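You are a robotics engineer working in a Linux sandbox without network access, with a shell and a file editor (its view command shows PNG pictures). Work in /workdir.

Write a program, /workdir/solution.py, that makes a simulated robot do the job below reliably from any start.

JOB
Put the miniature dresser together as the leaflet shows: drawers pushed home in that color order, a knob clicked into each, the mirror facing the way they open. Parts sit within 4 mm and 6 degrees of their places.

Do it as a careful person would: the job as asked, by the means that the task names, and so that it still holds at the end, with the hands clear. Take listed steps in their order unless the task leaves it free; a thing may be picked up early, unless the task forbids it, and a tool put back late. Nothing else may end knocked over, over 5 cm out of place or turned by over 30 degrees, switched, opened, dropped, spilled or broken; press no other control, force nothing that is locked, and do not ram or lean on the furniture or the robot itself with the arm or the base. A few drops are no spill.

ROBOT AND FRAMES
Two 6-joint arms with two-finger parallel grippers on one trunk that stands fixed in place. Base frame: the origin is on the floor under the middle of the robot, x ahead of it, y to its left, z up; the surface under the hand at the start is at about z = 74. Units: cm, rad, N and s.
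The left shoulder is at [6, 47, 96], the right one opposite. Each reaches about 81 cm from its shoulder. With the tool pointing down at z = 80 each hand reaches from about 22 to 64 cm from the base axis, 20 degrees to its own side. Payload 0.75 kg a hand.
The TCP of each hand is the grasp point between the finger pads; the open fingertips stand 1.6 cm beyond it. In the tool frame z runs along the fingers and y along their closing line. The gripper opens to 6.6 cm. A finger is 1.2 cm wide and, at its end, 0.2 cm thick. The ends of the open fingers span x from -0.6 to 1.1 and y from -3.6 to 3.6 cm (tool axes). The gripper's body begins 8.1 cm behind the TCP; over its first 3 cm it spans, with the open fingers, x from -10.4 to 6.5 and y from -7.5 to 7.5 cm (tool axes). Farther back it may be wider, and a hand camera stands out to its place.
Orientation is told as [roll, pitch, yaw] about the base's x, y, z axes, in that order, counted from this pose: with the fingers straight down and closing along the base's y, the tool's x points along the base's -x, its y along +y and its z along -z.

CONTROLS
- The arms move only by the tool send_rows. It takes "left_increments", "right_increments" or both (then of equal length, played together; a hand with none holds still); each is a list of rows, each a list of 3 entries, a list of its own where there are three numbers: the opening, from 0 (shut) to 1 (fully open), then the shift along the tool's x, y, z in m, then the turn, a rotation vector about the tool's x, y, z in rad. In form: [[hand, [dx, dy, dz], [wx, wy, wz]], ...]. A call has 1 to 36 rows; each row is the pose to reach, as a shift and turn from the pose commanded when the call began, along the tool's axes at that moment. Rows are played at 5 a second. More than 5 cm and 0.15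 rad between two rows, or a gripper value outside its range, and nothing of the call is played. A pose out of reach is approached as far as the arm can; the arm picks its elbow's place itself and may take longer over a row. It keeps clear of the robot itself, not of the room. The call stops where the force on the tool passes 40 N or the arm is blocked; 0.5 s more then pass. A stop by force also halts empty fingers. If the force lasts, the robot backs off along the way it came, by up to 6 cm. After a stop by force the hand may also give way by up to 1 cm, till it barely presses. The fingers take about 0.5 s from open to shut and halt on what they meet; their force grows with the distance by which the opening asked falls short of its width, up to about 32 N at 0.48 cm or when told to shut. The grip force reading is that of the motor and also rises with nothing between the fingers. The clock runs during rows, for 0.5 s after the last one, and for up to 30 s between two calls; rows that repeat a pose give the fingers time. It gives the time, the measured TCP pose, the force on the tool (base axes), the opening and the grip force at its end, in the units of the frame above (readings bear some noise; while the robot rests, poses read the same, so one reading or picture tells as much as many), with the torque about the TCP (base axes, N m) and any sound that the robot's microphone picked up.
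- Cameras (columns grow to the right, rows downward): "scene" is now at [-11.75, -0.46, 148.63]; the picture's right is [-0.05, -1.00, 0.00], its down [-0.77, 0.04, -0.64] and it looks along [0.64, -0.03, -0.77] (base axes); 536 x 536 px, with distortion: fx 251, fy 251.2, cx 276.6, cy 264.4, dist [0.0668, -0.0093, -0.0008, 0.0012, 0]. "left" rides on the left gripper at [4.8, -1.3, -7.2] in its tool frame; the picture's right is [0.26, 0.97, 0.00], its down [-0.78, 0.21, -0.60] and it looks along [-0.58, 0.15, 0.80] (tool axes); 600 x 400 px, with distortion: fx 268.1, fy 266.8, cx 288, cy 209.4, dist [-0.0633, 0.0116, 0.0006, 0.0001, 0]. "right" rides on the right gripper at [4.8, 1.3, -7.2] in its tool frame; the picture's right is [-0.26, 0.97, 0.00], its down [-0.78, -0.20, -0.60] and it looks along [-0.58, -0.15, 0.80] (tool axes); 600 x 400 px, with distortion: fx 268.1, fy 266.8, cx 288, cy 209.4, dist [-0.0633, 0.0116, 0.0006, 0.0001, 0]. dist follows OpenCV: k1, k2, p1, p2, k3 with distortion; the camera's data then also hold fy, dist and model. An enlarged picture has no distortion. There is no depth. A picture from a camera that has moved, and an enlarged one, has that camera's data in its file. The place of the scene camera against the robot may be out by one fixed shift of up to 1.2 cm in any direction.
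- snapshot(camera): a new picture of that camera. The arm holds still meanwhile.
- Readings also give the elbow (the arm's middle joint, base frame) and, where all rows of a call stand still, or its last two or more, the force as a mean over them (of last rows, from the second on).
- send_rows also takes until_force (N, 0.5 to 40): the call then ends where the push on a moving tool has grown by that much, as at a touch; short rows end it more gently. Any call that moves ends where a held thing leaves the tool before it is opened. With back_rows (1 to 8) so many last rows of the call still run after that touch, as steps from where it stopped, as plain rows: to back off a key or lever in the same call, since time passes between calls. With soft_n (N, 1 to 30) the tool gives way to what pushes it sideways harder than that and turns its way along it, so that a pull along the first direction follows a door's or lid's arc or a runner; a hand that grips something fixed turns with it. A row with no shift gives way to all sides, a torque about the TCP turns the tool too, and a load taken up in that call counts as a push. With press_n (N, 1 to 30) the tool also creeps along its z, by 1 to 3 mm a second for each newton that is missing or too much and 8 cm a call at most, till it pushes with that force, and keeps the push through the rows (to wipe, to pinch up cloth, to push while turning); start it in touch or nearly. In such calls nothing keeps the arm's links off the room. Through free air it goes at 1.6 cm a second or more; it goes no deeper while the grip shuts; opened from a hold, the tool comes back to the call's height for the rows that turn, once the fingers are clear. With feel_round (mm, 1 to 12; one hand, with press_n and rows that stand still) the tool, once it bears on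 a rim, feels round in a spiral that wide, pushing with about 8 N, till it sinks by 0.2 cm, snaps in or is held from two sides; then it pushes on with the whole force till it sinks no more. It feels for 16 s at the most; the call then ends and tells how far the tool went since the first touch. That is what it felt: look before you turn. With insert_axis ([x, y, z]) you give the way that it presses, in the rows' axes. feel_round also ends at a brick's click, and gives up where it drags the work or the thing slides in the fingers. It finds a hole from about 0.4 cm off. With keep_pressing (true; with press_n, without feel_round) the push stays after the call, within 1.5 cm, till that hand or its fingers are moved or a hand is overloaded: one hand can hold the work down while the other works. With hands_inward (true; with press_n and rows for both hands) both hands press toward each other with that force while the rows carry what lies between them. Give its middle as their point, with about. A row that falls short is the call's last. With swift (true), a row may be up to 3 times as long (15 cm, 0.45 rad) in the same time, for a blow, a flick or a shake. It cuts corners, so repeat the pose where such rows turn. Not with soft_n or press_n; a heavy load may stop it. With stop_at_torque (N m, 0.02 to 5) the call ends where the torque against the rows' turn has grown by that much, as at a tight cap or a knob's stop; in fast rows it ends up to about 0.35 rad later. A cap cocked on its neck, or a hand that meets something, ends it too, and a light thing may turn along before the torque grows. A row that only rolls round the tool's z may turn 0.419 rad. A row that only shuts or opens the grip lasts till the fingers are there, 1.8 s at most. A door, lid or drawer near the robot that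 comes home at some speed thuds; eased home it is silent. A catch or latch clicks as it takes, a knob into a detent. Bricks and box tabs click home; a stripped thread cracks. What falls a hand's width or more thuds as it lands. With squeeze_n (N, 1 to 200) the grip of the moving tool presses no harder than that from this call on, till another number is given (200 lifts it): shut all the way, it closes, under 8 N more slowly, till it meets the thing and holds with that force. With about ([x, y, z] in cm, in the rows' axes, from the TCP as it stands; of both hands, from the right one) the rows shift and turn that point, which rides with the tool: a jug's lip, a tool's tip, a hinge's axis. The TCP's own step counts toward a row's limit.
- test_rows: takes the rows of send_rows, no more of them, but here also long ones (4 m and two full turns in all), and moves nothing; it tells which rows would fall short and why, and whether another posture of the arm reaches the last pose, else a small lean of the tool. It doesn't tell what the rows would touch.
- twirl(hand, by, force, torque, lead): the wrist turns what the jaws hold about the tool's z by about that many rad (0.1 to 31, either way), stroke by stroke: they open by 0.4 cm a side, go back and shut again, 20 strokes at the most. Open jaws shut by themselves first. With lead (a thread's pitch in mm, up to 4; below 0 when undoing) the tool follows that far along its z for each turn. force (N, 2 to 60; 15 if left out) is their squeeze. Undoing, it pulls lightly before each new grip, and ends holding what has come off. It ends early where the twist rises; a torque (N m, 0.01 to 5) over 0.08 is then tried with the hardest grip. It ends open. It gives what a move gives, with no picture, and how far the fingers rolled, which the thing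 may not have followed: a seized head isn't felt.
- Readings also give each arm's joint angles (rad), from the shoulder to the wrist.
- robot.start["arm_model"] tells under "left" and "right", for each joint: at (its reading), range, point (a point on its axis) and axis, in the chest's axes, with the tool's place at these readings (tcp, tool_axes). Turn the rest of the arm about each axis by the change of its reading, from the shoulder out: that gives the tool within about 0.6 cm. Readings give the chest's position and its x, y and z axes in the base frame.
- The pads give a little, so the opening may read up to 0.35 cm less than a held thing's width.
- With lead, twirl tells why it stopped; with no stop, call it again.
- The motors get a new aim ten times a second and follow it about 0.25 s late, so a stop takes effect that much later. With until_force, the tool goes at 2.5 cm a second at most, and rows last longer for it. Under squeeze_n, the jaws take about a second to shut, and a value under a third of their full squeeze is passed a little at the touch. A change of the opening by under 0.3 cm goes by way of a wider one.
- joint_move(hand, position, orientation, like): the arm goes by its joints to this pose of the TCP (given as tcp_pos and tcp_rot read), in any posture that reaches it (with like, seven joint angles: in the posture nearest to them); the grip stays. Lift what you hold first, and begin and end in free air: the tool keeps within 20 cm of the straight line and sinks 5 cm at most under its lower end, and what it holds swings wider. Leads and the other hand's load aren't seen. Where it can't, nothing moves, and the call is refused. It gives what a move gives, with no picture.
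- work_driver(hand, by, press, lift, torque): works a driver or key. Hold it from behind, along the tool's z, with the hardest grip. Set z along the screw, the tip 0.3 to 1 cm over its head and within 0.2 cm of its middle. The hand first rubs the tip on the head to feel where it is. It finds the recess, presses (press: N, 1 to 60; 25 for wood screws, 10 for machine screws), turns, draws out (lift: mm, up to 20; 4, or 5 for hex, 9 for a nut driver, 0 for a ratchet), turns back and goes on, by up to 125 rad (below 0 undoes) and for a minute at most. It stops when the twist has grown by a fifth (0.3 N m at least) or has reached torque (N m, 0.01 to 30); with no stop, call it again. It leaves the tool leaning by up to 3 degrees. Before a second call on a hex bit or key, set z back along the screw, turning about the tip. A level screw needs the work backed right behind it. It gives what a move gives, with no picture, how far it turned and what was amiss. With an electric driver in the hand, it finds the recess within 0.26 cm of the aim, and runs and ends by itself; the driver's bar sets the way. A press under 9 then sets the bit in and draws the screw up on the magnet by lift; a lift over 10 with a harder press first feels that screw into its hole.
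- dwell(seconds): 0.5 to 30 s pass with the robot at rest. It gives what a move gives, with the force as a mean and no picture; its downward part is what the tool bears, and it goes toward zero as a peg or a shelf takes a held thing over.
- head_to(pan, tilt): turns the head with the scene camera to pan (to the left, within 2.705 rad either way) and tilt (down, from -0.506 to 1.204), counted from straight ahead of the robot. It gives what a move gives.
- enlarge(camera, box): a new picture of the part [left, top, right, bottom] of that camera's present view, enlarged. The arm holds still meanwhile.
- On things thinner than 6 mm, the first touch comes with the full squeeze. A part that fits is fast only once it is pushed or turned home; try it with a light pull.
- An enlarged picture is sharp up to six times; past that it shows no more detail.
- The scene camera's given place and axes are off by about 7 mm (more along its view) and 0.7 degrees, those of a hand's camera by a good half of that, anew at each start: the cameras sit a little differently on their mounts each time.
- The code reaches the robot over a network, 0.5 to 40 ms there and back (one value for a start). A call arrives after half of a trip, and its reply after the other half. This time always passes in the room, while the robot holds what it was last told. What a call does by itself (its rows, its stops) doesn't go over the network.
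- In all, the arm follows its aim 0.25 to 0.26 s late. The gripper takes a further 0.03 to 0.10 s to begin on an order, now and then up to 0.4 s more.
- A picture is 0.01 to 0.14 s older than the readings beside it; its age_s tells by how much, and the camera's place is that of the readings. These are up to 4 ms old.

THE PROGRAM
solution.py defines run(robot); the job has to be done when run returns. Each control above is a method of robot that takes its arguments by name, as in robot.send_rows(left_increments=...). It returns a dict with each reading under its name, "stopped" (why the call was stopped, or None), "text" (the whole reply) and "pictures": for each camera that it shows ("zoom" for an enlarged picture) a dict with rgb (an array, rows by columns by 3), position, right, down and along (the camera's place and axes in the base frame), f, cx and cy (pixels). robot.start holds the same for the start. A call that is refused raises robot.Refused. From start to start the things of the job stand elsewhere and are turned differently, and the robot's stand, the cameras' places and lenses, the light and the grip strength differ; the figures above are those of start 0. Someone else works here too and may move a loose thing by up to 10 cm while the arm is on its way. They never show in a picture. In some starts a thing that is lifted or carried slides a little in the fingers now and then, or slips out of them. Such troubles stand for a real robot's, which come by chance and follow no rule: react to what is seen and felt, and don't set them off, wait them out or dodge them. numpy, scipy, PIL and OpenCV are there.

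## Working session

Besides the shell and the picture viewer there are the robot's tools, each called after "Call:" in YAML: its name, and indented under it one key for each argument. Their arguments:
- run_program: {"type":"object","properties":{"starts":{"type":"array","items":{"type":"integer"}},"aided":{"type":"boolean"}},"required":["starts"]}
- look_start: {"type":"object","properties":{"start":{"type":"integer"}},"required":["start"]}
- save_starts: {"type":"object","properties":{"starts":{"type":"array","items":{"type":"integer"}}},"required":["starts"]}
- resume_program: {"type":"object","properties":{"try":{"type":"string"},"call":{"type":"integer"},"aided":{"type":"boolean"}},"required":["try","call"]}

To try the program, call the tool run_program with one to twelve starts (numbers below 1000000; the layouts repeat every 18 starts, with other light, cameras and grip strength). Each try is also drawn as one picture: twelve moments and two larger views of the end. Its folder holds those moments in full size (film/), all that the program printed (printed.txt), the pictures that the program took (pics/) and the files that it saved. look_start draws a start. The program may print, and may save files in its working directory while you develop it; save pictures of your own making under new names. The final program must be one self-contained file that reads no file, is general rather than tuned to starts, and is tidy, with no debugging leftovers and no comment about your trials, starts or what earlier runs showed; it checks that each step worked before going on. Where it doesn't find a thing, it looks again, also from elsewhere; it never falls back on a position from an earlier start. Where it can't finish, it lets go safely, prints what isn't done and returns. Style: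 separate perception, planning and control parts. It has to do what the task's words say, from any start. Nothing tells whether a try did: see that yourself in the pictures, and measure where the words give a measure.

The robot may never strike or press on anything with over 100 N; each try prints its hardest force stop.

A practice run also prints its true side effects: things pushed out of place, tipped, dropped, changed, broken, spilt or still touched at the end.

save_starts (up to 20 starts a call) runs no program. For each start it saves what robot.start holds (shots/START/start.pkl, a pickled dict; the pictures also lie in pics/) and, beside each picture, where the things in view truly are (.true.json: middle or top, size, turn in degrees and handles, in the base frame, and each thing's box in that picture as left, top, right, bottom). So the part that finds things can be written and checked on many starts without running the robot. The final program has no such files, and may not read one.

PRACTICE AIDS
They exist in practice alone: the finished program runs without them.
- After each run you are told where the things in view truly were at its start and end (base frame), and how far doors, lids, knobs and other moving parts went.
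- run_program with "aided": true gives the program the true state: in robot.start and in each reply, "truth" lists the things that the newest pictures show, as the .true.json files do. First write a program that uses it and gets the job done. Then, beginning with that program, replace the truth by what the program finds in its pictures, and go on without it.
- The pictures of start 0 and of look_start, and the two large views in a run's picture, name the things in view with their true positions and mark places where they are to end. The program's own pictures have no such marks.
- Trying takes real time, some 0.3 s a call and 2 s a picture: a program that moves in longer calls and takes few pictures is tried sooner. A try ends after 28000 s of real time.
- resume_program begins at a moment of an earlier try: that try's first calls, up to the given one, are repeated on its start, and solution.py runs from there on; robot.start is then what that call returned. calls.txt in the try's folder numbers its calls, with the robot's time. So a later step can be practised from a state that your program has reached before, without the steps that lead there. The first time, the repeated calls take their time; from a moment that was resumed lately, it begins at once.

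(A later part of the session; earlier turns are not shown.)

```bash
cd /workdir; cat src/g*.py
```

```text
# ======================================================================================
# Control: taking, carrying and fitting parts
# ======================================================================================

class Worker:
    """The skills that the job is made of. Each one checks its result and raises a Setback if that is wrong."""

    PARK = (26.0, 41.0, 110.0)

    def __init__(self, robot):
        self.scene = Scene()
        self.arms = [Arm(robot, side) for side in ("left", "right")]
        self.eyes = Eyes(robot, self.scene, self.arms)
        self.setbacks = 0

    def other(self, arm):
        return self.arms[arm is self.arms[0]]

    def space(self, arm, width=None, part=None, tool=None, ignore=()):
        """The room for an arm that holds what it holds now, or else this part with the tool at this pose."""
        part = part or arm.held
        carried = self.scene.family(part) if part else []
        load = apply(inverse(arm.tool if tool is None else tool), skin(carried)) if carried else None
        bodies = [body for body in self.scene.solids() if body not in carried and body not in ignore]
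        return Space(arm.model, bodies, max(arm.width, arm.opening) if width is None else width, self.other(arm).balls(), load)

    def travel(self, arm, posture):
        path = self.space(arm).route(arm.q, posture, (2.5, 1.3, 0.6, 0.0))
        if path is None:
            raise Setback(f"no free way for the {arm.side} arm")
        arm.refuge = None
        arm.follow(path[1:])

    def go(self, arm, tool):
        posture, reached = arm.model.solve(tool)
        if not reached:
            raise Setback(f"a pose is out of the {arm.side} arm's reach")
        self.travel(arm, posture)

    def park(self, arm):
        posture = arm.motors.solve(pose(TOOL_DOWN, np.multiply(self.PARK, (1, -arm.motors.sign, 1))))[0]
        if np.abs(posture - arm.q).max() > 0.08:
            self.travel(arm, posture)

    def survey(self):
        for arm in self.arms:
            self.park(arm)
        self.eyes.survey()

    def get_ready(self):
        self.eyes.face_bench()
        for arm in self.arms:
            arm.synchronise()
        self.survey()

    def calibrate(self, arm):
        """Look at the things on this arm's side from some postures, each time the least certain one."""
        middles = np.array([body.middle for body in self.scene.anchors() if body.shape.radius > 3])
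        target = middles[np.argsort(middles[:, 1] * arm.model.sign)[:5]].mean(0)
        ready, seen, tried = False, 0, []
        for _ in range(10):
            ready = ready or self.eyes.find_fingers(arm)
            seen += ready and self.eyes.look(arm) is not None
            if seen >= 4:
                return self.park(arm)
            tried.append(arm.q)
            postures = viewpoints(self.space(arm), arm.mount, target, (24, 30))[:120]
            worth = [math.sqrt(np.trace(arm.model.covariance(q)[3:, 3:])) * min(1, np.abs(q - tried).max(1).min())
                     / (4 + norm(q - arm.q)) for q in postures]
            self.travel(arm, postures[np.argmax(worth)])
        raise Setback(f"the {arm.side} hand's camera does not make out the parts")

    def look_around(self, spots, enough, views):
        """Search these spots of the bench with the hands' cameras, the largest patch first, till `enough` holds."""
        for _ in range(views):
            if enough() or len(spots) < 3:
                return
            near = np.linalg.norm(spots[:, None] - spots, axis=2) < 9
            patch = near[near.sum(1).argmax()]
            options = [(arm, posture, spots_shown(self.scene, arm.model.tool(posture) @ arm.mount, spots)) for arm in self.arms if not arm.held
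                       for posture in viewpoints(self.space(arm), arm.mount, spots[patch].mean(0), (22, 30))[:40]]
            if options:
                arm, posture, shown = max(options, key=lambda option: option[2].sum())
                with suppress(Setback):
                    self.park(self.other(arm))
                    self.travel(arm, posture)
                    self.eyes.search_by_hand(arm)
                patch = shown if shown.sum() > 2 else patch
            spots = spots[~patch]

    def look_behind(self, enough):
        """Search where the scene camera cannot see."""
        spots = self.scene.open_spots()
        self.look_around(spots[~self.scene.in_sight(self.eyes.camera.world[:3, 3], spots)], enough, 6)

    def seek(self, parts):
        """Make sure that the place of one of these parts is known, and give those of which it is."""
        def found():
            return [part for part in parts if part in self.scene.known]

        if not found():
            self.survey()
            self.look_behind(found)
            self.look_around(self.scene.open_spots(), found, 8)
        if not found():
            raise Setback(f"the {parts[0].name} is not to be found")
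        return found()

    def recover(self):
        """After a setback: come clear of the work, keep hold of a light part, and look at everything anew."""
        for arm in self.arms:
            with suppress(Setback):
                if arm.held:
                    self.check_hold(arm)
            if arm.held is self.scene.carcass:
                arm.refuge = shift(z=TABLE - apply(arm.held.world, CARCASS.hull)[:, 2].min()) @ arm.tool
                arm.withdraw()
                self.let_go(arm)
            elif arm.grip and not arm.held:
                self.open_up(arm)
            arm.withdraw()
            arm.synchronise()
        self.survey()

    def leave_off(self):
        """Put back what the hands hold, and bring them clear."""
        for arm in self.arms:
            if part := arm.held:
                self.put(self.plan(part, self.stops(part)))
            self.park(arm)

    # ---- taking and setting down

    def stops(self, part, site=None):
        """Where a part can be put down for a while."""
        places = free_seats(self.scene, part) if part.shape in (KNOB, SHELF, MIRROR) else []
        return places if part.shape in (SHELF, MIRROR) else places + free_places(self.scene, part, self.setbacks, site)

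    def plan(self, part, goals, stops=(), lift=3.0):
        """The best move for which the arm has room on the way."""
        holding = [arm for arm in self.arms if arm.held is part]
        if holding:
            planner = MovePlanner(self.scene, holding, part, [Grip(inverse(part.local), holding[0].width, holding[0].grip.opening, 0)])
            moves = itertools.chain(planner.onward(goals, True), planner.onward(stops, False))
        else:
            moves = MovePlanner(self.scene, self.arms, part).moves(goals, stops, lift, self.setbacks)
        for move in itertools.islice(moves, 40):
            arm, tool = move.arm, move.start @ move.grip.tool
            space = self.space(arm, move.grip.width, part, tool, [self.scene.bench] * (part is self.scene.carcass))
            if part is self.scene.carcass:
                way = swing(space, part.shape.hull, move.grip, move.start, move.end)
            else:
                ends = arm.model.solve(np.array([shift(z=lift) @ tool, move.place.lift @ move.end @ move.grip.tool]))[0]
                way = space.route(*ends)
            if way is not None:
                return move
        raise NoPlan(f"no way to move the {part.name}")

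    def sight(self, arm, part, shifts=0.5, yaw=4, close=None):
        """Measure a resting part's place with the hand's camera. A knob that this does not bear out is sought anew."""
        if self.eyes.look(arm, [sliding(part, shifts, yaw)], close) is None:
            if part.shape is KNOB:
                self.scene.forget(part)
            raise Setback(f"the {part.name} is not where it was thought to be")

    def in_hand(self, arm, scale=1.0):
        """The freedom of a part between the pads, where it may also have slid or swung."""
        down = -arm.tool[2, :3] * (1, 0, 1)
        jumps = [(*slide, 0, 0, 0) for slide in (0.7 * down, 1.4 * down, 0.7 * Z, -0.7 * Z)] + [(0, 0, 0, 0, swing, 0) for swing in (12, -12, 24, -24, 36, -36)]
        return Freedom(arm.held, np.array([0.25, 0.05, 0.25]) * scale, np.array([1.5, 4, 1.5]) * scale, arm.tool, apply(arm.tool, PINCH), jumps=jumps)

    def pinch(self, arm, part, grip, base):
        """Close the fingers on a part, which is or rides on a base that rests on the bench."""
        arm.opening = grip.opening
        self.go(arm, part.world @ grip.tool @ shift(z=-BACK_OFF))
        self.sight(arm, base)
        if gap(arm.tool, part.world @ grip.tool @ shift(z=-BACK_OFF))[0] > 0.4:
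            arm.straight(part.world @ grip.tool @ shift(z=0.7 - BACK_OFF))
            self.sight(arm, base, 0.2, 2)
        arm.refuge = arm.tool
        arm.straight(part.world @ grip.tool, 1.2)
        arm.set_fingers(0)
        arm.grip, arm.pinched = grip, arm.width
        if not max(grip.width - 0.4, grip.width / 3) < arm.width < 1.1 * grip.width + 0.3:
            raise Setback(f"the fingers missed the {part.name}")

    def take(self, part, move):
        arm, grip = move.arm, move.grip
        part.put(move.start)
        self.park(self.other(arm))
        self.pinch(arm, part, grip, part)
        error = difference(inverse(arm.tool) @ part.world @ grip.tool, np.eye(4)) * (1, 0, 1, 0, 1, 0)
        arm.held, arm.refuge = part, shift(z=3) @ arm.tool
        part.parent, part.local = arm.hand, moved(np.eye(4), error) @ inverse(grip.tool)

    def check_hold(self, arm):
        if arm.width < max(arm.pinched - 1.0, 0.4 * arm.pinched):
            part, arm.held, arm.servos.load = arm.held, None, 0.0
            self.scene.forget(part)
            raise Setback(f"the {part.name} slipped out of the fingers")

    def carry(self, arm, move, lift=3.0):
        """Lift the held part and bring it over its place."""
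        arm.straight(shift(z=lift) @ arm.tool, 1.2)
        self.check_hold(arm)
        self.go(arm, move.place.lift @ move.end @ inverse(arm.held.local))
        arm.refuge = arm.tool
        self.check_hold(arm)

    def open_up(self, arm):
        arm.set_fingers(arm.grip.opening)
        arm.grip, arm.refuge = None, arm.tool @ shift(z=-BACK_OFF)
        arm.withdraw(1.5)

    def let_go(self, arm, parent=None):
        part, arm.held, arm.servos.load = arm.held, None, 0.0
        part.attach(parent)
        self.open_up(arm)
        return part

    def lower(self, arm, world, press=0.15):
        """Bring the held part straight to a pose, and the aim a little farther down."""
        arm.straight(shift(z=-press) @ world @ inverse(arm.held.local), 0.8, free=False)

    def set_down(self, arm, move):
        self.eyes.look(arm, [self.in_hand(arm)])
        self.lower(arm, move.end)
        part = self.let_go(arm)
        part.put(settled(part.shape, move.end))
        with suppress(Setback):
            self.sight(arm, part)

    def swing_carcass(self, arm, move):
        carcass = arm.held
        arm.servos.load = 0.35 + 0.04 * (len(self.scene.family(carcass)) - 1)
        arm.model.loosen(2)
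        space = self.space(arm, ignore=[self.scene.bench])
        poses = swing(space, carcass.shape.hull, move.grip, carcass.world, move.end)
        if poses is None:
            raise Setback("no room to turn the carcass")
        arm.through(poses @ inverse(carcass.local))
        self.check_hold(arm)
        for scale in (1.5, 0.4):
            self.eyes.look(arm, [self.in_hand(arm, scale)], close=apply(carcass.world, carcass.shape.hull))
            arm.straight(shift(z=1.0) @ move.end @ inverse(carcass.local), 0.8, free=False)
        self.lower(arm, move.end, 0.3)
        self.let_go(arm).put(move.end)
        self.sight(arm, carcass, 0.7, 4, apply(carcass.world, carcass.shape.hull))

    def fetch(self, part, goals, stops=(), lift=3.0):
        """Take the part in a grip that suits one of the goals, after changes of grip at the stops if need be."""
        for _ in range(4):
            self.seek([part])
            move = self.plan(part, goals, stops, lift)
            if move.arm.held is not part:
                self.take(part, move)
            if move.last:
                return move
            self.put(move)
            self.survey()
        raise Setback(f"too many changes of grip on the {part.name}")

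    def put(self, move):
        arm, base = move.arm, move.place.base
        if arm.held is self.scene.carcass:
            return self.swing_carcass(arm, move)
        self.carry(arm, move)
        if base is None:
            return self.set_down(arm, move)
        seat = Seat(base, inverse(base.world) @ move.place.world, arm.held.shape, move.twin)
        self.enter(arm, seat)
        self.press_home(arm, seat, press=0.1)
        self.let_go(arm).put(seat.pose(0))

    # ---- fitting parts together

    def sight_seat(self, arm, seat, scale=1.0):
        """Measure the held part against its seat."""
        part = arm.held
        around = np.vstack([apply(world, part.shape.hull) for world in (part.world, seat.pose(0))])
        wide = np.vstack([around, apply(seat.base.world, seat.base.shape.hull)]) if part.shape.radius < 6 else around
        freedoms = [self.in_hand(arm, scale), sliding(seat.base, 0.3 * scale, 2 * scale, 0.04, 0.6)]
        if seat.frame.parent is not seat.base:
            freedoms.append(Freedom(seat.frame.parent, (0.08, 0.08, 0.04), 0.3, seat.base.world))
        if self.eyes.look(arm, freedoms, wide, around if part.shape is KNOB else None) is None:
            raise Setback(f"the {part.name} and its seat are not where they were thought to be")
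        return seat.offset(part)

    def guide(self, arm, seat, way):
        """Lead the held part through poses, or offsets from its seat, in touch with other things."""
        poses = np.array([seat.pose(*step) if isinstance(step, tuple) else step for step in way])
        return arm.through(shift(*seat.allowance) @ poses @ inverse(arm.held.local), free=False)

    def align(self, arm, seat, offsets):
        """Bring the held part near to a pose before its seat, and measure it there."""
        part = arm.held
        for k in range(3):
            self.sight_seat(arm, seat, 0.3 if k else 1.0)
            aim = seat.pose(*offsets)
            if gap(aim @ seat.tip, part.world @ seat.tip)[0] < 0.45:
                return
            self.guide(arm, seat, line(part.world, aim, 0.5, 0.03))

    def steer(self, arm, seat, offsets):
        """Run the held part up to a pose before its seat. If the readings show a miss, back off and allow for it."""
        part, aim = arm.held, seat.pose(*offsets)
        for k in range(4):
            if k:
                self.guide(arm, seat, [seat.pose(offsets[0] + height, *offsets[1:]) for height in (0.3, 0.7)])
            self.guide(arm, seat, line(part.world, aim, 0.25, 0.02))
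            miss = ((part.world - aim) @ seat.tip)[:3, 3]
            miss -= seat.out * (seat.out @ miss)
            if norm(miss) < 0.08 or k == 3:
                return
            seat.allowance -= 0.8 * miss * min(1, 0.25 / norm(miss))

    def room_for_hand(self, arm, seat, heights):
        """How far the open hand would be from other things with the held part at these heights over its seat."""
        postures = arm.model.solve(np.array([seat.pose(height) for height in heights]) @ inverse(arm.held.local))[0]
        rooms = Space(arm.model, self.scene.family(seat.base), arm.grip.opening).clearance(postures)
        return np.where(np.isfinite(strain(arm.model, postures, 0.1)), rooms, -np.inf)

    def advance(self, arm, seat, way, point):
        """Lead the held part along a way, and see whether this point along its width is then inside."""
        self.guide(arm, seat, way)
        seat.allowance *= 0
        with suppress(Setback):
            offset = self.sight_seat(arm, seat, 0.5)
            return offset[2] - point * offset[4] < seat.inside

    def enter(self, arm, seat):
        """Get the held part's tip into the mouth of its seat."""
        part = arm.held
        for attempt in range(len(seat.AIMS)):
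            far, near, stages = seat.way_in(attempt)
            self.align(arm, seat, far)
            last, needed = (seat.release + 0.45, 0.1) if seat.release else (0, -0.3)
            if self.room_for_hand(arm, seat, [far[0], last]).min() < needed:
                raise Setback(f"the {part.name} has shifted in the fingers")
            self.steer(arm, seat, near)
            if all(self.advance(arm, seat, *stage) for stage in stages):
                return
            self.guide(arm, seat, line(part.world, shift(*(2.0 * seat.out)) @ part.world, 0.5))
        raise Setback(f"the {part.name} does not go in")

    def press_home(self, arm, seat, height=0.0, press=0.5):
        """Slide the held part down to a height over its seat, and put the aim a little lower."""
        now = seat.offset(arm.held)[2]
        self.guide(arm, seat, [(h,) for h in np.r_[np.arange(now - 0.5, height + 0.5, -0.7), np.arange(min(now, height + 0.5), height - press, -0.2), height - press]])
        if press:
            self.guide(arm, seat, [(height,)])

    def bring(self, part, base, local):
        """Take a part and bring it before its seat on the base."""
        move = self.fetch(part, [Seat(base, local, part.shape).place()], self.stops(part))
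        self.carry(move.arm, move)
        return move.arm, Seat(base, local, part.shape, move.twin)

    def put_aside(self, part, site):
        """Bring a drawer or a knob off the site. If few grips can take it, more places have to be tried."""
        if part.parent is None and np.isinf(MovePlanner(self.scene, self.arms, part).effort()):
            raise NoPlan(f"no way to take the {part.name}")
        try:
            move = self.fetch(part, self.stops(part, site), self.stops(part))
        except NoPlan:
            move = self.fetch(part, free_places(self.scene, part, self.setbacks, site, 250))
        self.put(move)

    def fit(self, part, base, local):
        """Take a part, put it into its seat on the base and let go."""
        arm, seat = self.bring(part, base, local)
        self.enter(arm, seat)
        self.press_home(arm, seat)
        if self.sight_seat(arm, seat, 0.5)[2] > HOME:
            raise Setback(f"the {part.name} does not go home")
        self.let_go(arm, base).local = local

    def start_drawer(self, drawer):
        """Put a drawer into its bay as far as the fingers allow, and let go."""
        local = self.scene.bays[drawer]
        arm, seat = self.bring(drawer, self.scene.carcass, local)
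        self.enter(arm, seat)
        heights = np.arange(seat.release + 0.3, 2.9, -0.1)
        room = self.room_for_hand(arm, seat, heights)
        self.press_home(arm, seat, heights[max(0, np.minimum.accumulate(room > 0.2).sum() - 1)], 0.0)
        height = self.sight_seat(arm, seat, 0.5)[2]
        if height > seat.release + 0.5:
            raise Setback(f"the {drawer.name} drawer sticks")
        droop = np.interp(height, (3.6, 4.0, 5.6), (0, 0.13, 0.19))
        self.let_go(arm, seat.base).local = local @ shift(z=-2) @ spin(X, droop) @ shift(0, -height, 2)

    def sight_drawer(self, arm, drawer, seat, spread):
        """How far a drawer stands out of its bay."""
        carcass = seat.base
        loose = Freedom(drawer, (0.1, spread, 0.12), (0.3 + 3 * spread, 0.3, 0.5 + spread), carcass.world)
        if self.eyes.look(arm, [loose, sliding(carcass, 0.3, 2)], apply(carcass.world, CARCASS.hull)) is None:
            raise Setback(f"the {drawer.name} drawer is not where it was thought to be")
        return seat.offset(drawer)[2]

    def face_front(self, part):
        """Bring the shut fingers of one hand before a shelf or a drawer that stands out."""
        seat = Seat(self.scene.carcass, self.scene.bays[part], part.shape)
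        height = seat.offset(part)[2] + 2.5
        planner = MovePlanner(self.scene, self.arms, part, pokes_of(part.shape))
        planner.others = [body for body in planner.others if body not in self.scene.bays or not body.under(seat.base)]
        pokes = planner.touches(Place(seat.pose(0), height, 0, seat.out))
        if not pokes:
            raise NoPlan(f"no way to push the {part.name}")
        arm, poke = pokes[self.setbacks % len(pokes)]
        self.park(self.other(arm))
        arm.opening = 0.0
        self.go(arm, seat.pose(height) @ poke.tool)
        arm.refuge = arm.tool
        return arm, poke, seat

    def shove(self, arm, poke, seat, height, wiggle):
        """Push a part in from this height, with a wiggle at the end so that its front does not catch.

        The dresser leans a little under the push. It is let back slowly, so that nothing in it slides out.
        """
        way = [seat.pose(h, 0, -0.12 * max(h - 2.5, 0)) for h in np.arange(height + 1.0, 1.3, -0.5)]
        way += [seat.pose(h, wiggle * (1, 1, -1, -1)[k % 4]) for k, h in enumerate(np.arange(1.3, -0.45, -0.1))]
        way += [seat.pose(h) for h in np.r_[-0.45, np.arange(-0.45, 1.3, 0.1), 1.6, 2.2, 3.0]]
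        arm.straight(way[0] @ poke.tool)
        arm.through(np.array(way) @ poke.tool, free=False)

    def push_shelf(self, shelf):
        """Push a shelf back that has slid out. The next survey shows whether that is enough."""
        arm, poke, seat = self.face_front(shelf)
        self.sight(arm, seat.base, 0.3, 2, apply(seat.base.world, CARCASS.hull))
        self.shove(arm, poke, seat, seat.offset(shelf)[2], 0.0)
        shelf.local = seat.frame.local

    def push_drawer(self, drawer):
        arm, poke, seat = self.face_front(drawer)
        height = self.sight_drawer(arm, drawer, seat, 0.5)
        for wiggle in (0.1, 0.25, 0.35):
            self.shove(arm, poke, seat, height, wiggle)
            drawer.local = seat.frame.local @ shift(y=-0.3)
            height = self.sight_drawer(arm, drawer, seat, 0.4)
            if height < HOME:
                drawer.local = seat.frame.local
                return
        raise Setback(f"the {drawer.name} drawer does not go home")

    def steady(self, arm):
        """Hold the dresser by its top and press it onto the bench."""
        top, room = self.scene.top, self.space(arm, 4.2)
        for _, grip in MovePlanner(self.scene, [arm], top).touches(Place(top.world, 3.0)):
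            if Space(arm.model, [], 4.2, room.other).clearance(arm.model.solve((top.world @ grip.tool)[None])[0])[0] > 2:
                self.pinch(arm, top, grip, self.scene.carcass)
                return arm.straight(shift(z=-0.5) @ arm.tool, 0.3, free=False)
        raise Setback("no room to hold the dresser")

    def click_in(self, knob, drawer):
        """Press a knob into a drawer till it snaps, while the other hand holds the dresser."""
        arm, seat = self.bring(knob, drawer, KNOB_SEAT)
        helper, snaps = self.other(arm), arm.snaps
        self.steady(helper)
        self.enter(arm, seat)
        for height in np.arange(-0.3, -2.0, -0.3):
            if arm.snaps > snaps or self.guide(arm, seat, [(height + 0.15,), (height,)]):
                break
        arm.follow([arm.q], free=False)
        if arm.snaps == snaps:
            raise Setback(f"the knob does not click into the {drawer.name} drawer")
        self.let_go(arm, drawer).local = seat.frame.local
        self.open_up(helper)
```

```bash
cd /workdir; cat src/h*.py; cat src/f*.py
```

```text
# ======================================================================================
# The job
# ======================================================================================

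class Job:
    """The steps of the leaflet. The scene tells which of them are done, so each can be begun again after a setback."""

    MOST_SETBACKS, MOST_ROUNDS = 6, 4

    def __init__(self, robot):
        self.robot, self.worker = robot, Worker(robot)
        self.scene, self.site, self.rounds = self.worker.scene, None, []

    def steps(self):
        """For each step: its name, whether it is done, and what does it."""
        scene, carcass = self.scene, self.scene.carcass
        shelved, topped = [shelf.under(carcass) for shelf in scene.shelves], scene.top.under(carcass)
        steps = [("get ready", self.site is not None, self.get_ready),
                 ("lay the carcass down", all(shelved) or self.carcass_at(Site.lying, 2.5), self.lay_down)]
        steps += [(f"fit shelf {k + 1}", done, partial(self.fit_shelf, k)) for k, done in enumerate(shelved)]
        steps.append(("stand the carcass up", topped or self.carcass_at(Site.standing, 3.0), self.stand_up))
        steps += [(f"push shelf {k + 1} home", scene.home(shelf), partial(self.push_shelf, shelf)) for k, shelf in enumerate(scene.shelves)]
        steps.append(("fit the top", topped, self.fit_top))
        steps += [(f"fit the {drawer.name} drawer", scene.home(drawer), partial(self.fit_drawer, drawer)) for drawer in scene.drawers]
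        for drawer in reversed(scene.drawers):
            steps.append((f"fit the {drawer.name} drawer's knob", any(knob.under(drawer) for knob in scene.knobs), partial(self.fit_knob, drawer)))
        return steps + [("fit the mirror", scene.mirror.under(carcass), self.fit_mirror)]

    def carcass_at(self, place, reach):
        if self.site is None or self.scene.carcass not in self.scene.loose():
            return False
        distance, angle = gap(self.scene.carcass.world, place(self.site))
        return distance < reach and angle < 0.3

    def get_ready(self):
        worker = self.worker
        worker.get_ready()
        if self.scene.rack not in self.scene.known:
            raise Setback("the rack of parts is not to be found")
        for arm in worker.arms:
            worker.calibrate(arm)
        worker.look_behind(lambda: not self.scene.missing())
        worker.seek([self.scene.carcass])
        self.site = Site.choose(self.scene, worker.arms)
        if self.site is None:
            raise Setback("there is no room on the bench")

    def clear_site(self):
        """Move what is in the way and can be moved now."""
        worker, scene, stuck, moves = self.worker, self.scene, [], []
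        while True:
            held = [arm.held for arm in worker.arms if arm.held in scene.drawers + scene.knobs]
            blockers = held or [part for part in self.site.blockers(scene, worker.arms) if part not in stuck and moves.count(part) < 2]
            if not blockers:
                return
            try:
                worker.put_aside(blockers[0], self.site)
            except NoPlan:
                if held:
                    raise
                stuck.append(blockers[0])
            else:
                worker.survey()
                stuck, moves = [], moves + blockers[:1]

    def move_carcass(self, goals):
        self.clear_site()
        site = self.site
        stops = [Place(site.standing(site.x + along, yaw), 2.0) for along in (9, 14, 19) for yaw in np.radians(range(-150, 181, 30))]
        self.worker.put(self.worker.fetch(self.scene.carcass, goals, stops, 2.0))

    def lay_down(self):
        self.move_carcass([Place(self.site.lying(), 2.0)])

    def stand_up(self):
        site = self.site
        self.move_carcass([Place(site.standing(site.STAND_X + x, yaw), 2.0, abs(x) + 6 * abs(yaw)) for x in (0, -1, 1) for yaw in (0, -0.17, 0.17)])

    def fit_shelf(self, index):
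        self.worker.fit(self.scene.shelves[index], self.scene.carcass, SHELF_SEATS[index])

    def push_shelf(self, shelf):
        with suppress(NoPlan):
            self.worker.push_shelf(shelf)

    def fit_top(self):
        self.worker.fit(self.scene.top, self.scene.carcass, TOP_SEAT)

    def fit_drawer(self, drawer):
        if not drawer.under(self.scene.carcass):
            self.worker.start_drawer(drawer)
        self.worker.push_drawer(drawer)

    def fit_knob(self, drawer):
        worker, scene = self.worker, self.scene
        knobs = [arm.held for arm in worker.arms if arm.held] or worker.seek([knob for knob in scene.knobs if not knob.under(scene.carcass)])
        place = Seat(drawer, KNOB_SEAT, KNOB).place()
        planners = [MovePlanner(scene, worker.arms, knob) for knob in knobs]
        knob = min(planners, key=lambda planner: min(planner.effort(place), planner.effort() + 20)).part
        worker.click_in(knob, drawer)

    def fit_mirror(self):
        self.worker.fit(self.scene.mirror, self.scene.carcass, MIRROR_SEAT)

    def attempt(self, name, step):
        """Do one step, or else count a setback."""
        worker = self.worker
        try:
            if worker.setbacks and self.site is not None:
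                worker.recover()
            if self.next_step()[0] == name:
                step()
                self.rounds.append(name)
                worker.survey()
                worker.setbacks = 0
        except (Setback, self.robot.Refused) as setback:
            worker.setbacks += 1
            print(f"{name}: {setback}")

    def next_step(self):
        """The first step that is not done. One that has come undone again and again is passed over."""
        return next(((name, step) for name, done, step in self.steps() if not done and self.rounds.count(name) < self.MOST_ROUNDS), (None, None))

    def run(self):
        for _ in range(90):
            name, step = self.next_step()
            if name is None or self.worker.setbacks > self.MOST_SETBACKS:
                break
            self.attempt(name, step)
        left = [name for name, done, _ in self.steps() if not done]
        if left:
            with suppress(Setback, self.robot.Refused):
                self.worker.recover()
            with suppress(Setback, self.robot.Refused):
                self.worker.leave_off()
        print("Not done: " + "; ".join(left) if left else "The dresser is together.")


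def run(robot):
    Job(robot).run()


# ======================================================================================
# Control: the arms and the cameras
# ======================================================================================

class Setback(Exception):
    """A step did not go as planned; the scene has to be looked at anew."""


class NoPlan(Setback):
    """There is no way to move a part as things stand."""


class Calibration(Kinematics):
    """Where the hand truly is for given joint readings, learnt from its camera by a Kalman filter.

    The state holds the joints' offsets, a shift of the shoulder, an offset at the fingertips and a
    local error, which fades as the arm moves on.
    """

    JOINTS, BASE, TIP, LOCAL = slice(0, 6), slice(6, 9), slice(9, 15), slice(15, 21)
    SPREAD = np.r_[0.02, 0.02, 0.02, 0.045, 0.045, 0.045, 1.0, 1.0, 0.4, [0.12] * 3, [0.008] * 3, [0.14] * 3, [0.006] * 3]

    def __init__(self, side, chest):
        super().__init__(side, chest)
        self.state, self.doubt = np.zeros(21), np.diag(self.SPREAD ** 2)

    def corrections(self):
        tip, local = self.state[self.TIP], self.state[self.LOCAL]
        return pose(turn(tip[3:]), tip[:3]), turn(local[3:]), local[:3] + self.state[self.BASE]

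    def links(self, q):
        elbow, wrist, tool, axes = super().links(q + self.state[self.JOINTS])
        tip, rotation, step = self.corrections()
        tool = tool @ tip
        tool[..., :3, :3], tool[..., :3, 3] = rotation @ tool[..., :3, :3], tool[..., :3, 3] + step
        return elbow + step, wrist + step, tool, axes

    def solve(self, tool):
        tip, rotation, step = self.corrections()
        tool = np.array(tool, float)
        tool[..., :3, :3], tool[..., :3, 3] = rotation.T @ tool[..., :3, :3], tool[..., :3, 3] - step
        q = super().solve(tool @ inverse(tip))[0] - self.state[self.JOINTS]
        return q, ((q > JOINT_LOW) & (q < JOINT_HIGH)).all(-1)

    def slopes(self, q):
        return np.hstack([self.jacobian(q), np.eye(6, 3), np.kron(np.eye(2), self.tool(q)[:3, :3]), np.eye(6)])

    def covariance(self, q, slack=0.0):
        slopes = self.slopes(q)
        return slopes @ self.doubt @ slopes.T + np.diag((slack * self.SPREAD[self.LOCAL]) ** 2)

    def drift(self, travel):
        """The joints have moved by so much (rad)."""
        kept = np.ones(21)
        kept[self.LOCAL] = math.exp(-travel / 0.8)
        self.state, self.doubt = self.state * kept, self.doubt * np.outer(kept, kept) + np.diag(self.SPREAD ** 2 * (1 - kept ** 2))

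    def loosen(self, factor):
        """Something, such as a load, may have bent the arm by this many times the local error."""
        self.doubt[self.LOCAL, self.LOCAL] += np.diag((factor * self.SPREAD[self.LOCAL]) ** 2)

    def observe(self, q, tool, covariance):
        """Take over a fit that began from this filter's own pose and covariance."""
        expected = self.covariance(q)
        gain = self.doubt @ self.slopes(q).T @ np.linalg.inv(expected)
        self.state = self.state + gain @ difference(tool, self.tool(q))
        self.state[self.LOCAL] += difference(tool, self.tool(q))
        self.doubt = self.doubt - gain @ (expected - covariance) @ gain.T


class Servos:
    """How far each joint stays behind its aim, from weight and friction; refined after every free move."""

    # Per joint (mrad): friction, friction per N m, sag per N m, offset.
    PRIOR = np.array([(4.5, 0, 0, 0), (6, 1.5, -2.7, 0), (5, 1.0, -2.7, 0), (5, 0, -9, 0), (3.5, 0, -6, 0), (6, 0, 0, 0)], float)
    SPREAD = np.array([(1.5, 0, 0, 1), (2, 0.6, 0.6, 2), (2, 0.6, 0.6, 2), (2, 2, 3, 1), (1.5, 1, 2, 1), (2, 0, 0, 1)], float)

    def __init__(self, motors):
        self.motors, self.load = motors, 0.0
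        self.values, self.doubts = self.PRIOR.copy(), np.array([np.diag(spread ** 2) for spread in self.SPREAD])

    def features(self, q, ways):
        elbow, wrist, tool, axes = self.motors.links(q)
        shoulder = self.motors.shoulder
        pivots, torques = np.array([shoulder, shoulder, elbow, wrist, wrist, wrist]), np.zeros(6)
        for mass, centre, joints in ((0.8, 0.2 * shoulder + 0.8 * elbow, 2), (0.7, (elbow + wrist) / 2, 3),
                                     (0.9, wrist + 9 * tool[:3, 2], 5), (self.load, tool[:3, 3], 5)):
            torques[:joints] += (axes * np.cross(centre - pivots, -0.098 * mass * Z)).sum(1)[:joints]
        return np.c_[ways, ways * np.abs(torques), torques, np.ones(6)]

    def lag(self, q, ways):
        return (self.features(q, ways) * self.values).sum(1) / 1000

    def learn(self, q, ways, lags, joints):
        features = self.features(q, ways)
        for j in np.flatnonzero(joints):
            miss, pull = 1000 * lags[j] - features[j] @ self.values[j], self.doubts[j] @ features[j]
            if abs(miss) < 12:
                gain = pull / (features[j] @ pull + 1.5 ** 2)
                self.values[j] += gain * miss
                self.doubts[j] += np.diag(self.SPREAD[j] ** 2) * 0.003 - np.outer(gain, pull)


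class Arm:
    """One arm. It is told true tool poses or joint postures, and keeps frames of its parts up to date."""

    OPEN = 6.6

    def __init__(self, robot, side):
        self.robot, self.side = robot, side
        chest = robot.start["chest position"]
        self.motors, self.model = Kinematics(side, chest), Calibration(side, chest)
        self.servos = Servos(self.motors)
        self.hand = Frame(np.eye(4), None, PALM)
        self.fingers = {way: Frame(np.eye(4), self.hand, shape) for way, shape in FINGERS.items()}
        self.limbs = [Frame(np.eye(4), None, LIMB) for _ in range(2)]
        self.q, self.snaps = self.motors.from_reading(robot.start[side + "_joint angles"]), 0
        self.read(robot.start)
        self.mount = inverse(self.motors.tool(self.q)) @ camera_pose(robot.start["pictures"][side])
        self.camera = Frame(self.mount, self.hand, LENS)
        self.bodies = [self.hand, self.camera, *self.fingers.values(), *self.limbs]
        self.aim, self.ways, self.opening = self.q.copy(), np.zeros(6), self.OPEN
        self.held = self.grip = self.pinched = self.refuge = None
        self.palettes = []

    @property
    def tool(self):
        return self.hand.world

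    def read(self, reply):
        """Take the posture from the tool pose as read, which is finer than the joint angles as read."""
        self.reply, self.width = reply, reply[self.side + "_gripper_width"]
        self.snaps += any(word in str(reply.get("heard")) for word in ("snap", "click"))
        rotation = Rotation.from_euler("xyz", reply[self.side + "_tcp_rot"]).as_matrix() @ TOOL_DOWN
        q, coarse = self.motors.solve(pose(rotation, reply[self.side + "_tcp_pos"]))[0], self.motors.from_reading(reply[self.side + "_joint angles"])
        q = q if np.abs(q - coarse).max() < 0.02 else coarse
        self.model.drift(norm((q - self.q) * (1, 1, 1, 0.6, 0.6, 0.6)))
        self.q = q
        self.place_frames()

    def place_frames(self):
        elbow, wrist, self.hand.local, _ = self.model.links(self.q)
        for way, finger in self.fingers.items():
            finger.local = shift(y=way * self.width / 2)
        for limb, start, end in zip(self.limbs, (self.model.shoulder, elbow), (elbow, wrist)):
            limb.local = frame(end - start, (0.01, 0.02, 1), start)

    def palette_for(self, palette):
        """A picture's own palette, unless it has none or shade has made it unlike the usual one of this camera."""
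        self.palettes += [palette] * (palette is not None)
        usual = sorted(self.palettes, key=lambda each: each.gain[1])[len(self.palettes) // 3] if self.palettes else None
        return palette if palette and palette.gain[1] < 1.5 * usual.gain[1] else usual

    def balls(self):
        centres, radii = arm_balls(self.model, self.q, hand_balls(self.width))
        chosen = (radii > 0) | (np.arange(len(radii)) % 10 == 4) | (np.arange(len(radii)) % 10 == 9)
        return centres[chosen], np.maximum(radii[chosen], 1.2)

    def synchronise(self):
        """Make the pose that rows count from a known one."""
        tool = self.motors.tool(self.aim)
        orientation = Rotation.from_matrix(tool[:3, :3] @ TOOL_DOWN).as_euler("xyz")
        self.read(self.robot.joint_move(hand=self.side, position=tool[:3, 3].tolist(), orientation=orientation.tolist(),
                                        like=self.motors.to_reading(self.aim).tolist()))

    def rows(self, aims):
        """Rows through these aims, with more put in where two lie too far apart; and the aims of all rows."""
        back, rows, reached = inverse(self.motors.tool(self.aim)), [], [self.aim]
        for aim in aims:
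            distance, angle = gap(self.motors.tool(aim), self.motors.tool(reached[-1]))
            reached += list(np.linspace(reached[-1], aim, int(max(distance / 4.6, angle / 0.14)) + 2)[1:])
        for tool in back @ self.motors.tool(np.array(reached[1:])):
            rows.append([min(1.0, self.opening / self.OPEN), (tool[:3, 3] / 100).tolist(), turn_vector(tool).tolist()])
        return rows, reached[1:]

    def play(self, aims, **options):
        """Send the motors through these aims. Gives the reason if the robot stopped on the way."""
        while len(aims):
            rows, aims = self.rows(aims)
            reply = self.robot.send_rows(**{self.side + "_increments": rows[:36]}, **options)
            self.aim, aims = aims[:36][-1], aims[36:]
            self.read(reply)
            short = any("out of reach" in key for key in reply)
            if reply["stopped"] or short:
                self.aim, self.ways = self.q.copy(), np.zeros(6)
                if short:
                    self.synchronise()
                return reply["stopped"] or "a pose is out of reach"
        return None

    def aims_for(self, postures):
        """Aims that lead the joints through these postures in spite of their lag."""
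        aims, last = [], self.q.copy()
        for q in postures:
            moving = np.abs(q - last) > 6e-4
            self.ways, last = np.where(moving, np.sign(q - last), self.ways), np.where(moving, q, last)
            aims.append(q + self.servos.lag(q, self.ways))
        return aims

    def follow(self, postures, free=True, **options):
        """Move through the postures. In free air a stop is a setback, and the servos' lag is learnt."""
        postures = np.vstack([self.q, postures])
        aims = self.aims_for(postures[1:])
        stopped = self.play(aims + aims[-1:], **options)
        if stopped and free:
            raise Setback(f"the {self.side} arm stopped: {stopped}")
        if free:
            lately = postures[-1] - postures[max(0, len(postures) - 4)]
            self.servos.learn(self.q, self.ways, self.aim - self.q, lately * self.ways > 0.008)
        return stopped

    def through(self, tools, **options):
        """Move through tool poses. A small lack of reach is put up with; at a larger one the move ends in a setback."""
        postures = np.clip(self.model.solve(np.array(tools))[0], JOINT_LOW - 0.05, JOINT_HIGH + 0.05)
        misses = np.linalg.norm((self.model.tool(postures) - tools)[:, :3, 3], axis=1)
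        jumps = np.abs(np.diff(np.vstack([self.q, postures]), axis=0)).max(1)
        count = np.minimum.accumulate((misses < 1.0) & (jumps < 0.8)).sum()
        stopped = self.follow(postures[:count], **options) if count else None
        if count < len(postures):
            raise Setback(f"the {self.side} arm cannot reach a pose")
        return stopped

    def withdraw(self, step=0.8):
        """Go straight to the refuge, as far as the arm can."""
        if self.refuge is not None:
            with suppress(Setback):
                self.straight(self.refuge, step, free=False)
        self.refuge = None

    def straight(self, tool, step=2.0, **options):
        return self.through(line(self.tool, tool, step, 0.05 * step), **options)

    def set_fingers(self, opening, squeeze=200):
        """Open or shut the fingers and wait till they rest."""
        self.opening = opening
        for _ in range(3):
            before = self.width
            self.play([self.aim], squeeze_n=squeeze)
            if abs(self.width - before) < 0.1 or abs(self.width - opening) < 0.15:
                break


def camera_pose(picture):
    return pose(Rotation.from_matrix(np.c_[picture["right"], picture["down"], picture["along"]]).as_matrix(), picture["position"])


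class Eyes:
    """Takes pictures, and brings the scene and the arms' calibration into line with them."""

    HEAD = (0.0, 0.9)
    FIELD = np.array([(x, y, TABLE) for x in (20, 62) for y in (-46, 46)] + [(56, 0, TABLE + 24), (15, 0, TABLE)], float)

    def __init__(self, robot, scene, arms):
        self.robot, self.scene, self.arms = robot, scene, arms
        self.robot_bodies = [body for arm in arms for body in arm.bodies]
        self.lenses, self.finger_views = dict(robot.start["pictures"]), {}
        self.camera = self.palette = None

    def scenery(self):
        return self.scene.known + self.robot_bodies

    def box(self, name, camera, points, margin):
        """The corners of these points' patch in a camera's plain picture."""
        lens, local = self.lenses[name], apply(inverse(camera.world), points)
        plane = local[:, :2] / np.maximum(local[:, 2:], 1)
        radial = np.minimum((plane ** 2).sum(1, keepdims=True), 1.5)
        pixels = plane * (1 + lens["dist"][0] * radial + lens["dist"][1] * radial ** 2) * lens["f"] + (lens["cx"], lens["cy"])
        return pixels.min(0) - margin, pixels.max(0) + margin

    def enlarged(self, name, low, high, most=6.0):
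        size = np.array(self.lenses[name]["rgb"].shape[1::-1])
        half = size / 2 * np.clip(((high - low) / size).max(), 1 / most, 1)
        middle = np.clip((low + high) / 2, half, size - half)
        return self.robot.enlarge(camera=name, box=[int(v) for v in np.rint(np.r_[middle - half, middle + half])])["pictures"]["zoom"]

    def face_bench(self):
        self.robot.head_to(pan=self.HEAD[0], tilt=self.HEAD[1])
        self.robot.dwell(seconds=0.6)
        self.camera = Frame(camera_pose(self.robot.snapshot(camera="scene")["pictures"]["scene"]))

    def panorama(self):
        low, high = self.box("scene", self.camera, self.FIELD, 4)
        side = high[1] - low[1]
        lefts = np.linspace(low[0], high[0] - side, math.ceil((high[0] - low[0]) / (0.96 * side)))
        view = View(stitch([self.enlarged("scene", np.array([left, low[1]]), np.array([left + side, high[1]])) for left in lefts]), self.camera)
        if self.palette is None:
            spots = np.stack(np.meshgrid(np.arange(25, 50), np.arange(-35, 36), [TABLE]), -1).reshape(-1, 1, 3)
            self.palette = Palette.of_bench(view.sample(view.project(spots)[0])[:, 0])
        view.palette = self.palette
        return view

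    def close_up(self, points):
        return View(self.enlarged("scene", *self.box("scene", self.camera, points, 5)), self.camera, self.palette)

    def hand_view(self, arm, points=None):
        if points is None:
            picture = self.robot.snapshot(camera=arm.side)["pictures"][arm.side]
        else:
            picture = self.enlarged(arm.side, *self.box(arm.side, arm.camera, points, 25), most=2.5)
        view = View(picture, arm.camera)
        grid = pixel_grid((8, 8), view.size - 8, 16).reshape(-1, 2)
        bench = (cast(arm.camera.world[:3, 3], view.rays(grid), self.scenery())[2] == BENCH) & (self.scene.room_at(view.on_level(grid, TABLE)) > 1.5)
        palette = Palette.of_bench(view.sample(grid[bench, None])[:, 0]) if bench.sum() > 60 else None
        view.palette = arm.palette_for(palette)
        return view

    def survey(self):
        """Look over the whole bench with the scene camera."""
        scene, view = self.scene, self.panorama()
        if scene.rack in scene.known:
            scene.check(view, self.robot_bodies)
            scene.search(view, self.robot_bodies, self.close_up, unusual=True)
        elif scene.find_rack(view, self.robot_bodies):
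            scene.search(view, self.robot_bodies, self.close_up)
            scene.adjust(view, self.robot_bodies)
            for rider in (scene.mirror, *scene.shelves):
                rider.attach(None)
        scene.map_bench(view, self.robot_bodies)
        if scene.carcass in scene.loose() and scene.carcass.world[2, 2] > 0.99 and any(map(scene.home, scene.bays)):
            scene.check_front(self.close_up(apply(scene.carcass.world, CARCASS.hull)), self.robot_bodies)

    def search_by_hand(self, arm):
        fit = self.look(arm)
        self.scene.search(fit.views[0] if fit else self.hand_view(arm), self.robot_bodies, partial(self.hand_view, arm), unusual=True)

    def find_fingers(self, arm):
        """Measure where the hand's camera sits from how it sees the open fingers before several backgrounds.

        Tells whether that is done: when the fit is borne out, or more pictures are not likely to help.
        """
        view = self.hand_view(arm)
        views = self.finger_views.setdefault(arm, [View(self.lenses[arm.side], arm.camera, view.palette)])
        views.append(view)
        fingers, arm.camera.local = list(arm.fingers.values()), arm.mount
        freedom = Freedom(arm.camera, (0.35, 0.35, 0.5), 0.4, arm.camera.world, arm.camera.world[:3, 3])
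        fit = Fit(views, fingers, [freedom], fingers).restart(16, (26, 12, 6))
        return min(fit.match(finger)[0] for finger in fingers) > 0.8 or len(views) > 3

    def marks(self, fit, freedoms):
        """For the hand and the first two free frames: below 0 where a fit is wrong, from 1 up where it is good.

        Colours that odd light may account for keep a fit from being good, but do not make it wrong.
        """
        edges, strokes = fit.match(view=fit.views[0])
        marks = np.full(3, np.inf)
        if strokes > 10:
            marks[0] = (edges - 0.55) / 0.15
        for k, freedom in enumerate(freedoms[:2], 1):
            poor, good = (0.5, 0.72) if freedom.node.shape.radius > 5 else (0.37, 0.58)
            bodies = self.scene.family(freedom.node)
            if (score := quality(fit, *bodies)) is not None:
                score = score if score > poor else min(quality(fit, *bodies, tolerance=3.0), poor + 0.01)
                marks[k] = (score - poor) / (good - poor)
        return marks if np.isfinite(marks).any() else -marks

    def look(self, arm, freedoms=(), close=None, detail=None):
        """Fit the hand, and other free frames, to the hand's camera and perhaps to the scene camera's close-up.

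        `close` and `detail` are the points that the scene camera and the hand's camera are to enlarge. A poor
        fit is tried again with wider freedoms. If none is borne out, nothing changes and the result is None.
        """
        views = [self.hand_view(arm, detail)] + ([self.close_up(close)] if close is not None else [])
        arm.model.loosen(0.25)
        trials = [(0, 1, None)] + [(0, 3, jump) for freedom in freedoms[:1] for jump in (None, *freedom.jumps)] + [(4, 2, None)]
        best, settled = (-np.inf, None, None, None), False
        for slack, spread, jump in trials:
            if jump is not None and settled:
                continue
            hand = Freedom(arm.hand, covariance=arm.model.covariance(arm.q, slack), pivot=arm.tool[:3, 3])
            loose = [freedom.widened(spread, None if k else jump) for k, freedom in enumerate(freedoms)]
            fit = Fit(views, self.scene.anchors(), [hand, *loose], self.scenery()).solve()
            marks = self.marks(fit, freedoms)
            if marks.min() > 0:
                score = np.minimum(marks, 1.5)[np.isfinite(marks)].sum() - 0.2 * (spread > 1) - 0.15 * (jump is not None)
                best = max(best, (score, fit, fit.values, slack), key=lambda entry: entry[0])
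            for freedom in (hand, *freedoms):
                freedom.set(np.zeros(6))
            settled |= marks.min() > 0 and marks[1] > 1
            if marks.min() > 1:
                break
        _, fit, values, slack = best
        if fit is not None:
            fit.set(values)
            root = fit.freedoms[0].root
            arm.model.loosen(slack)
            arm.model.observe(arm.q, arm.tool, root @ fit.covariance[:6, :6] @ root.T)
            arm.place_frames()
        return fit
```

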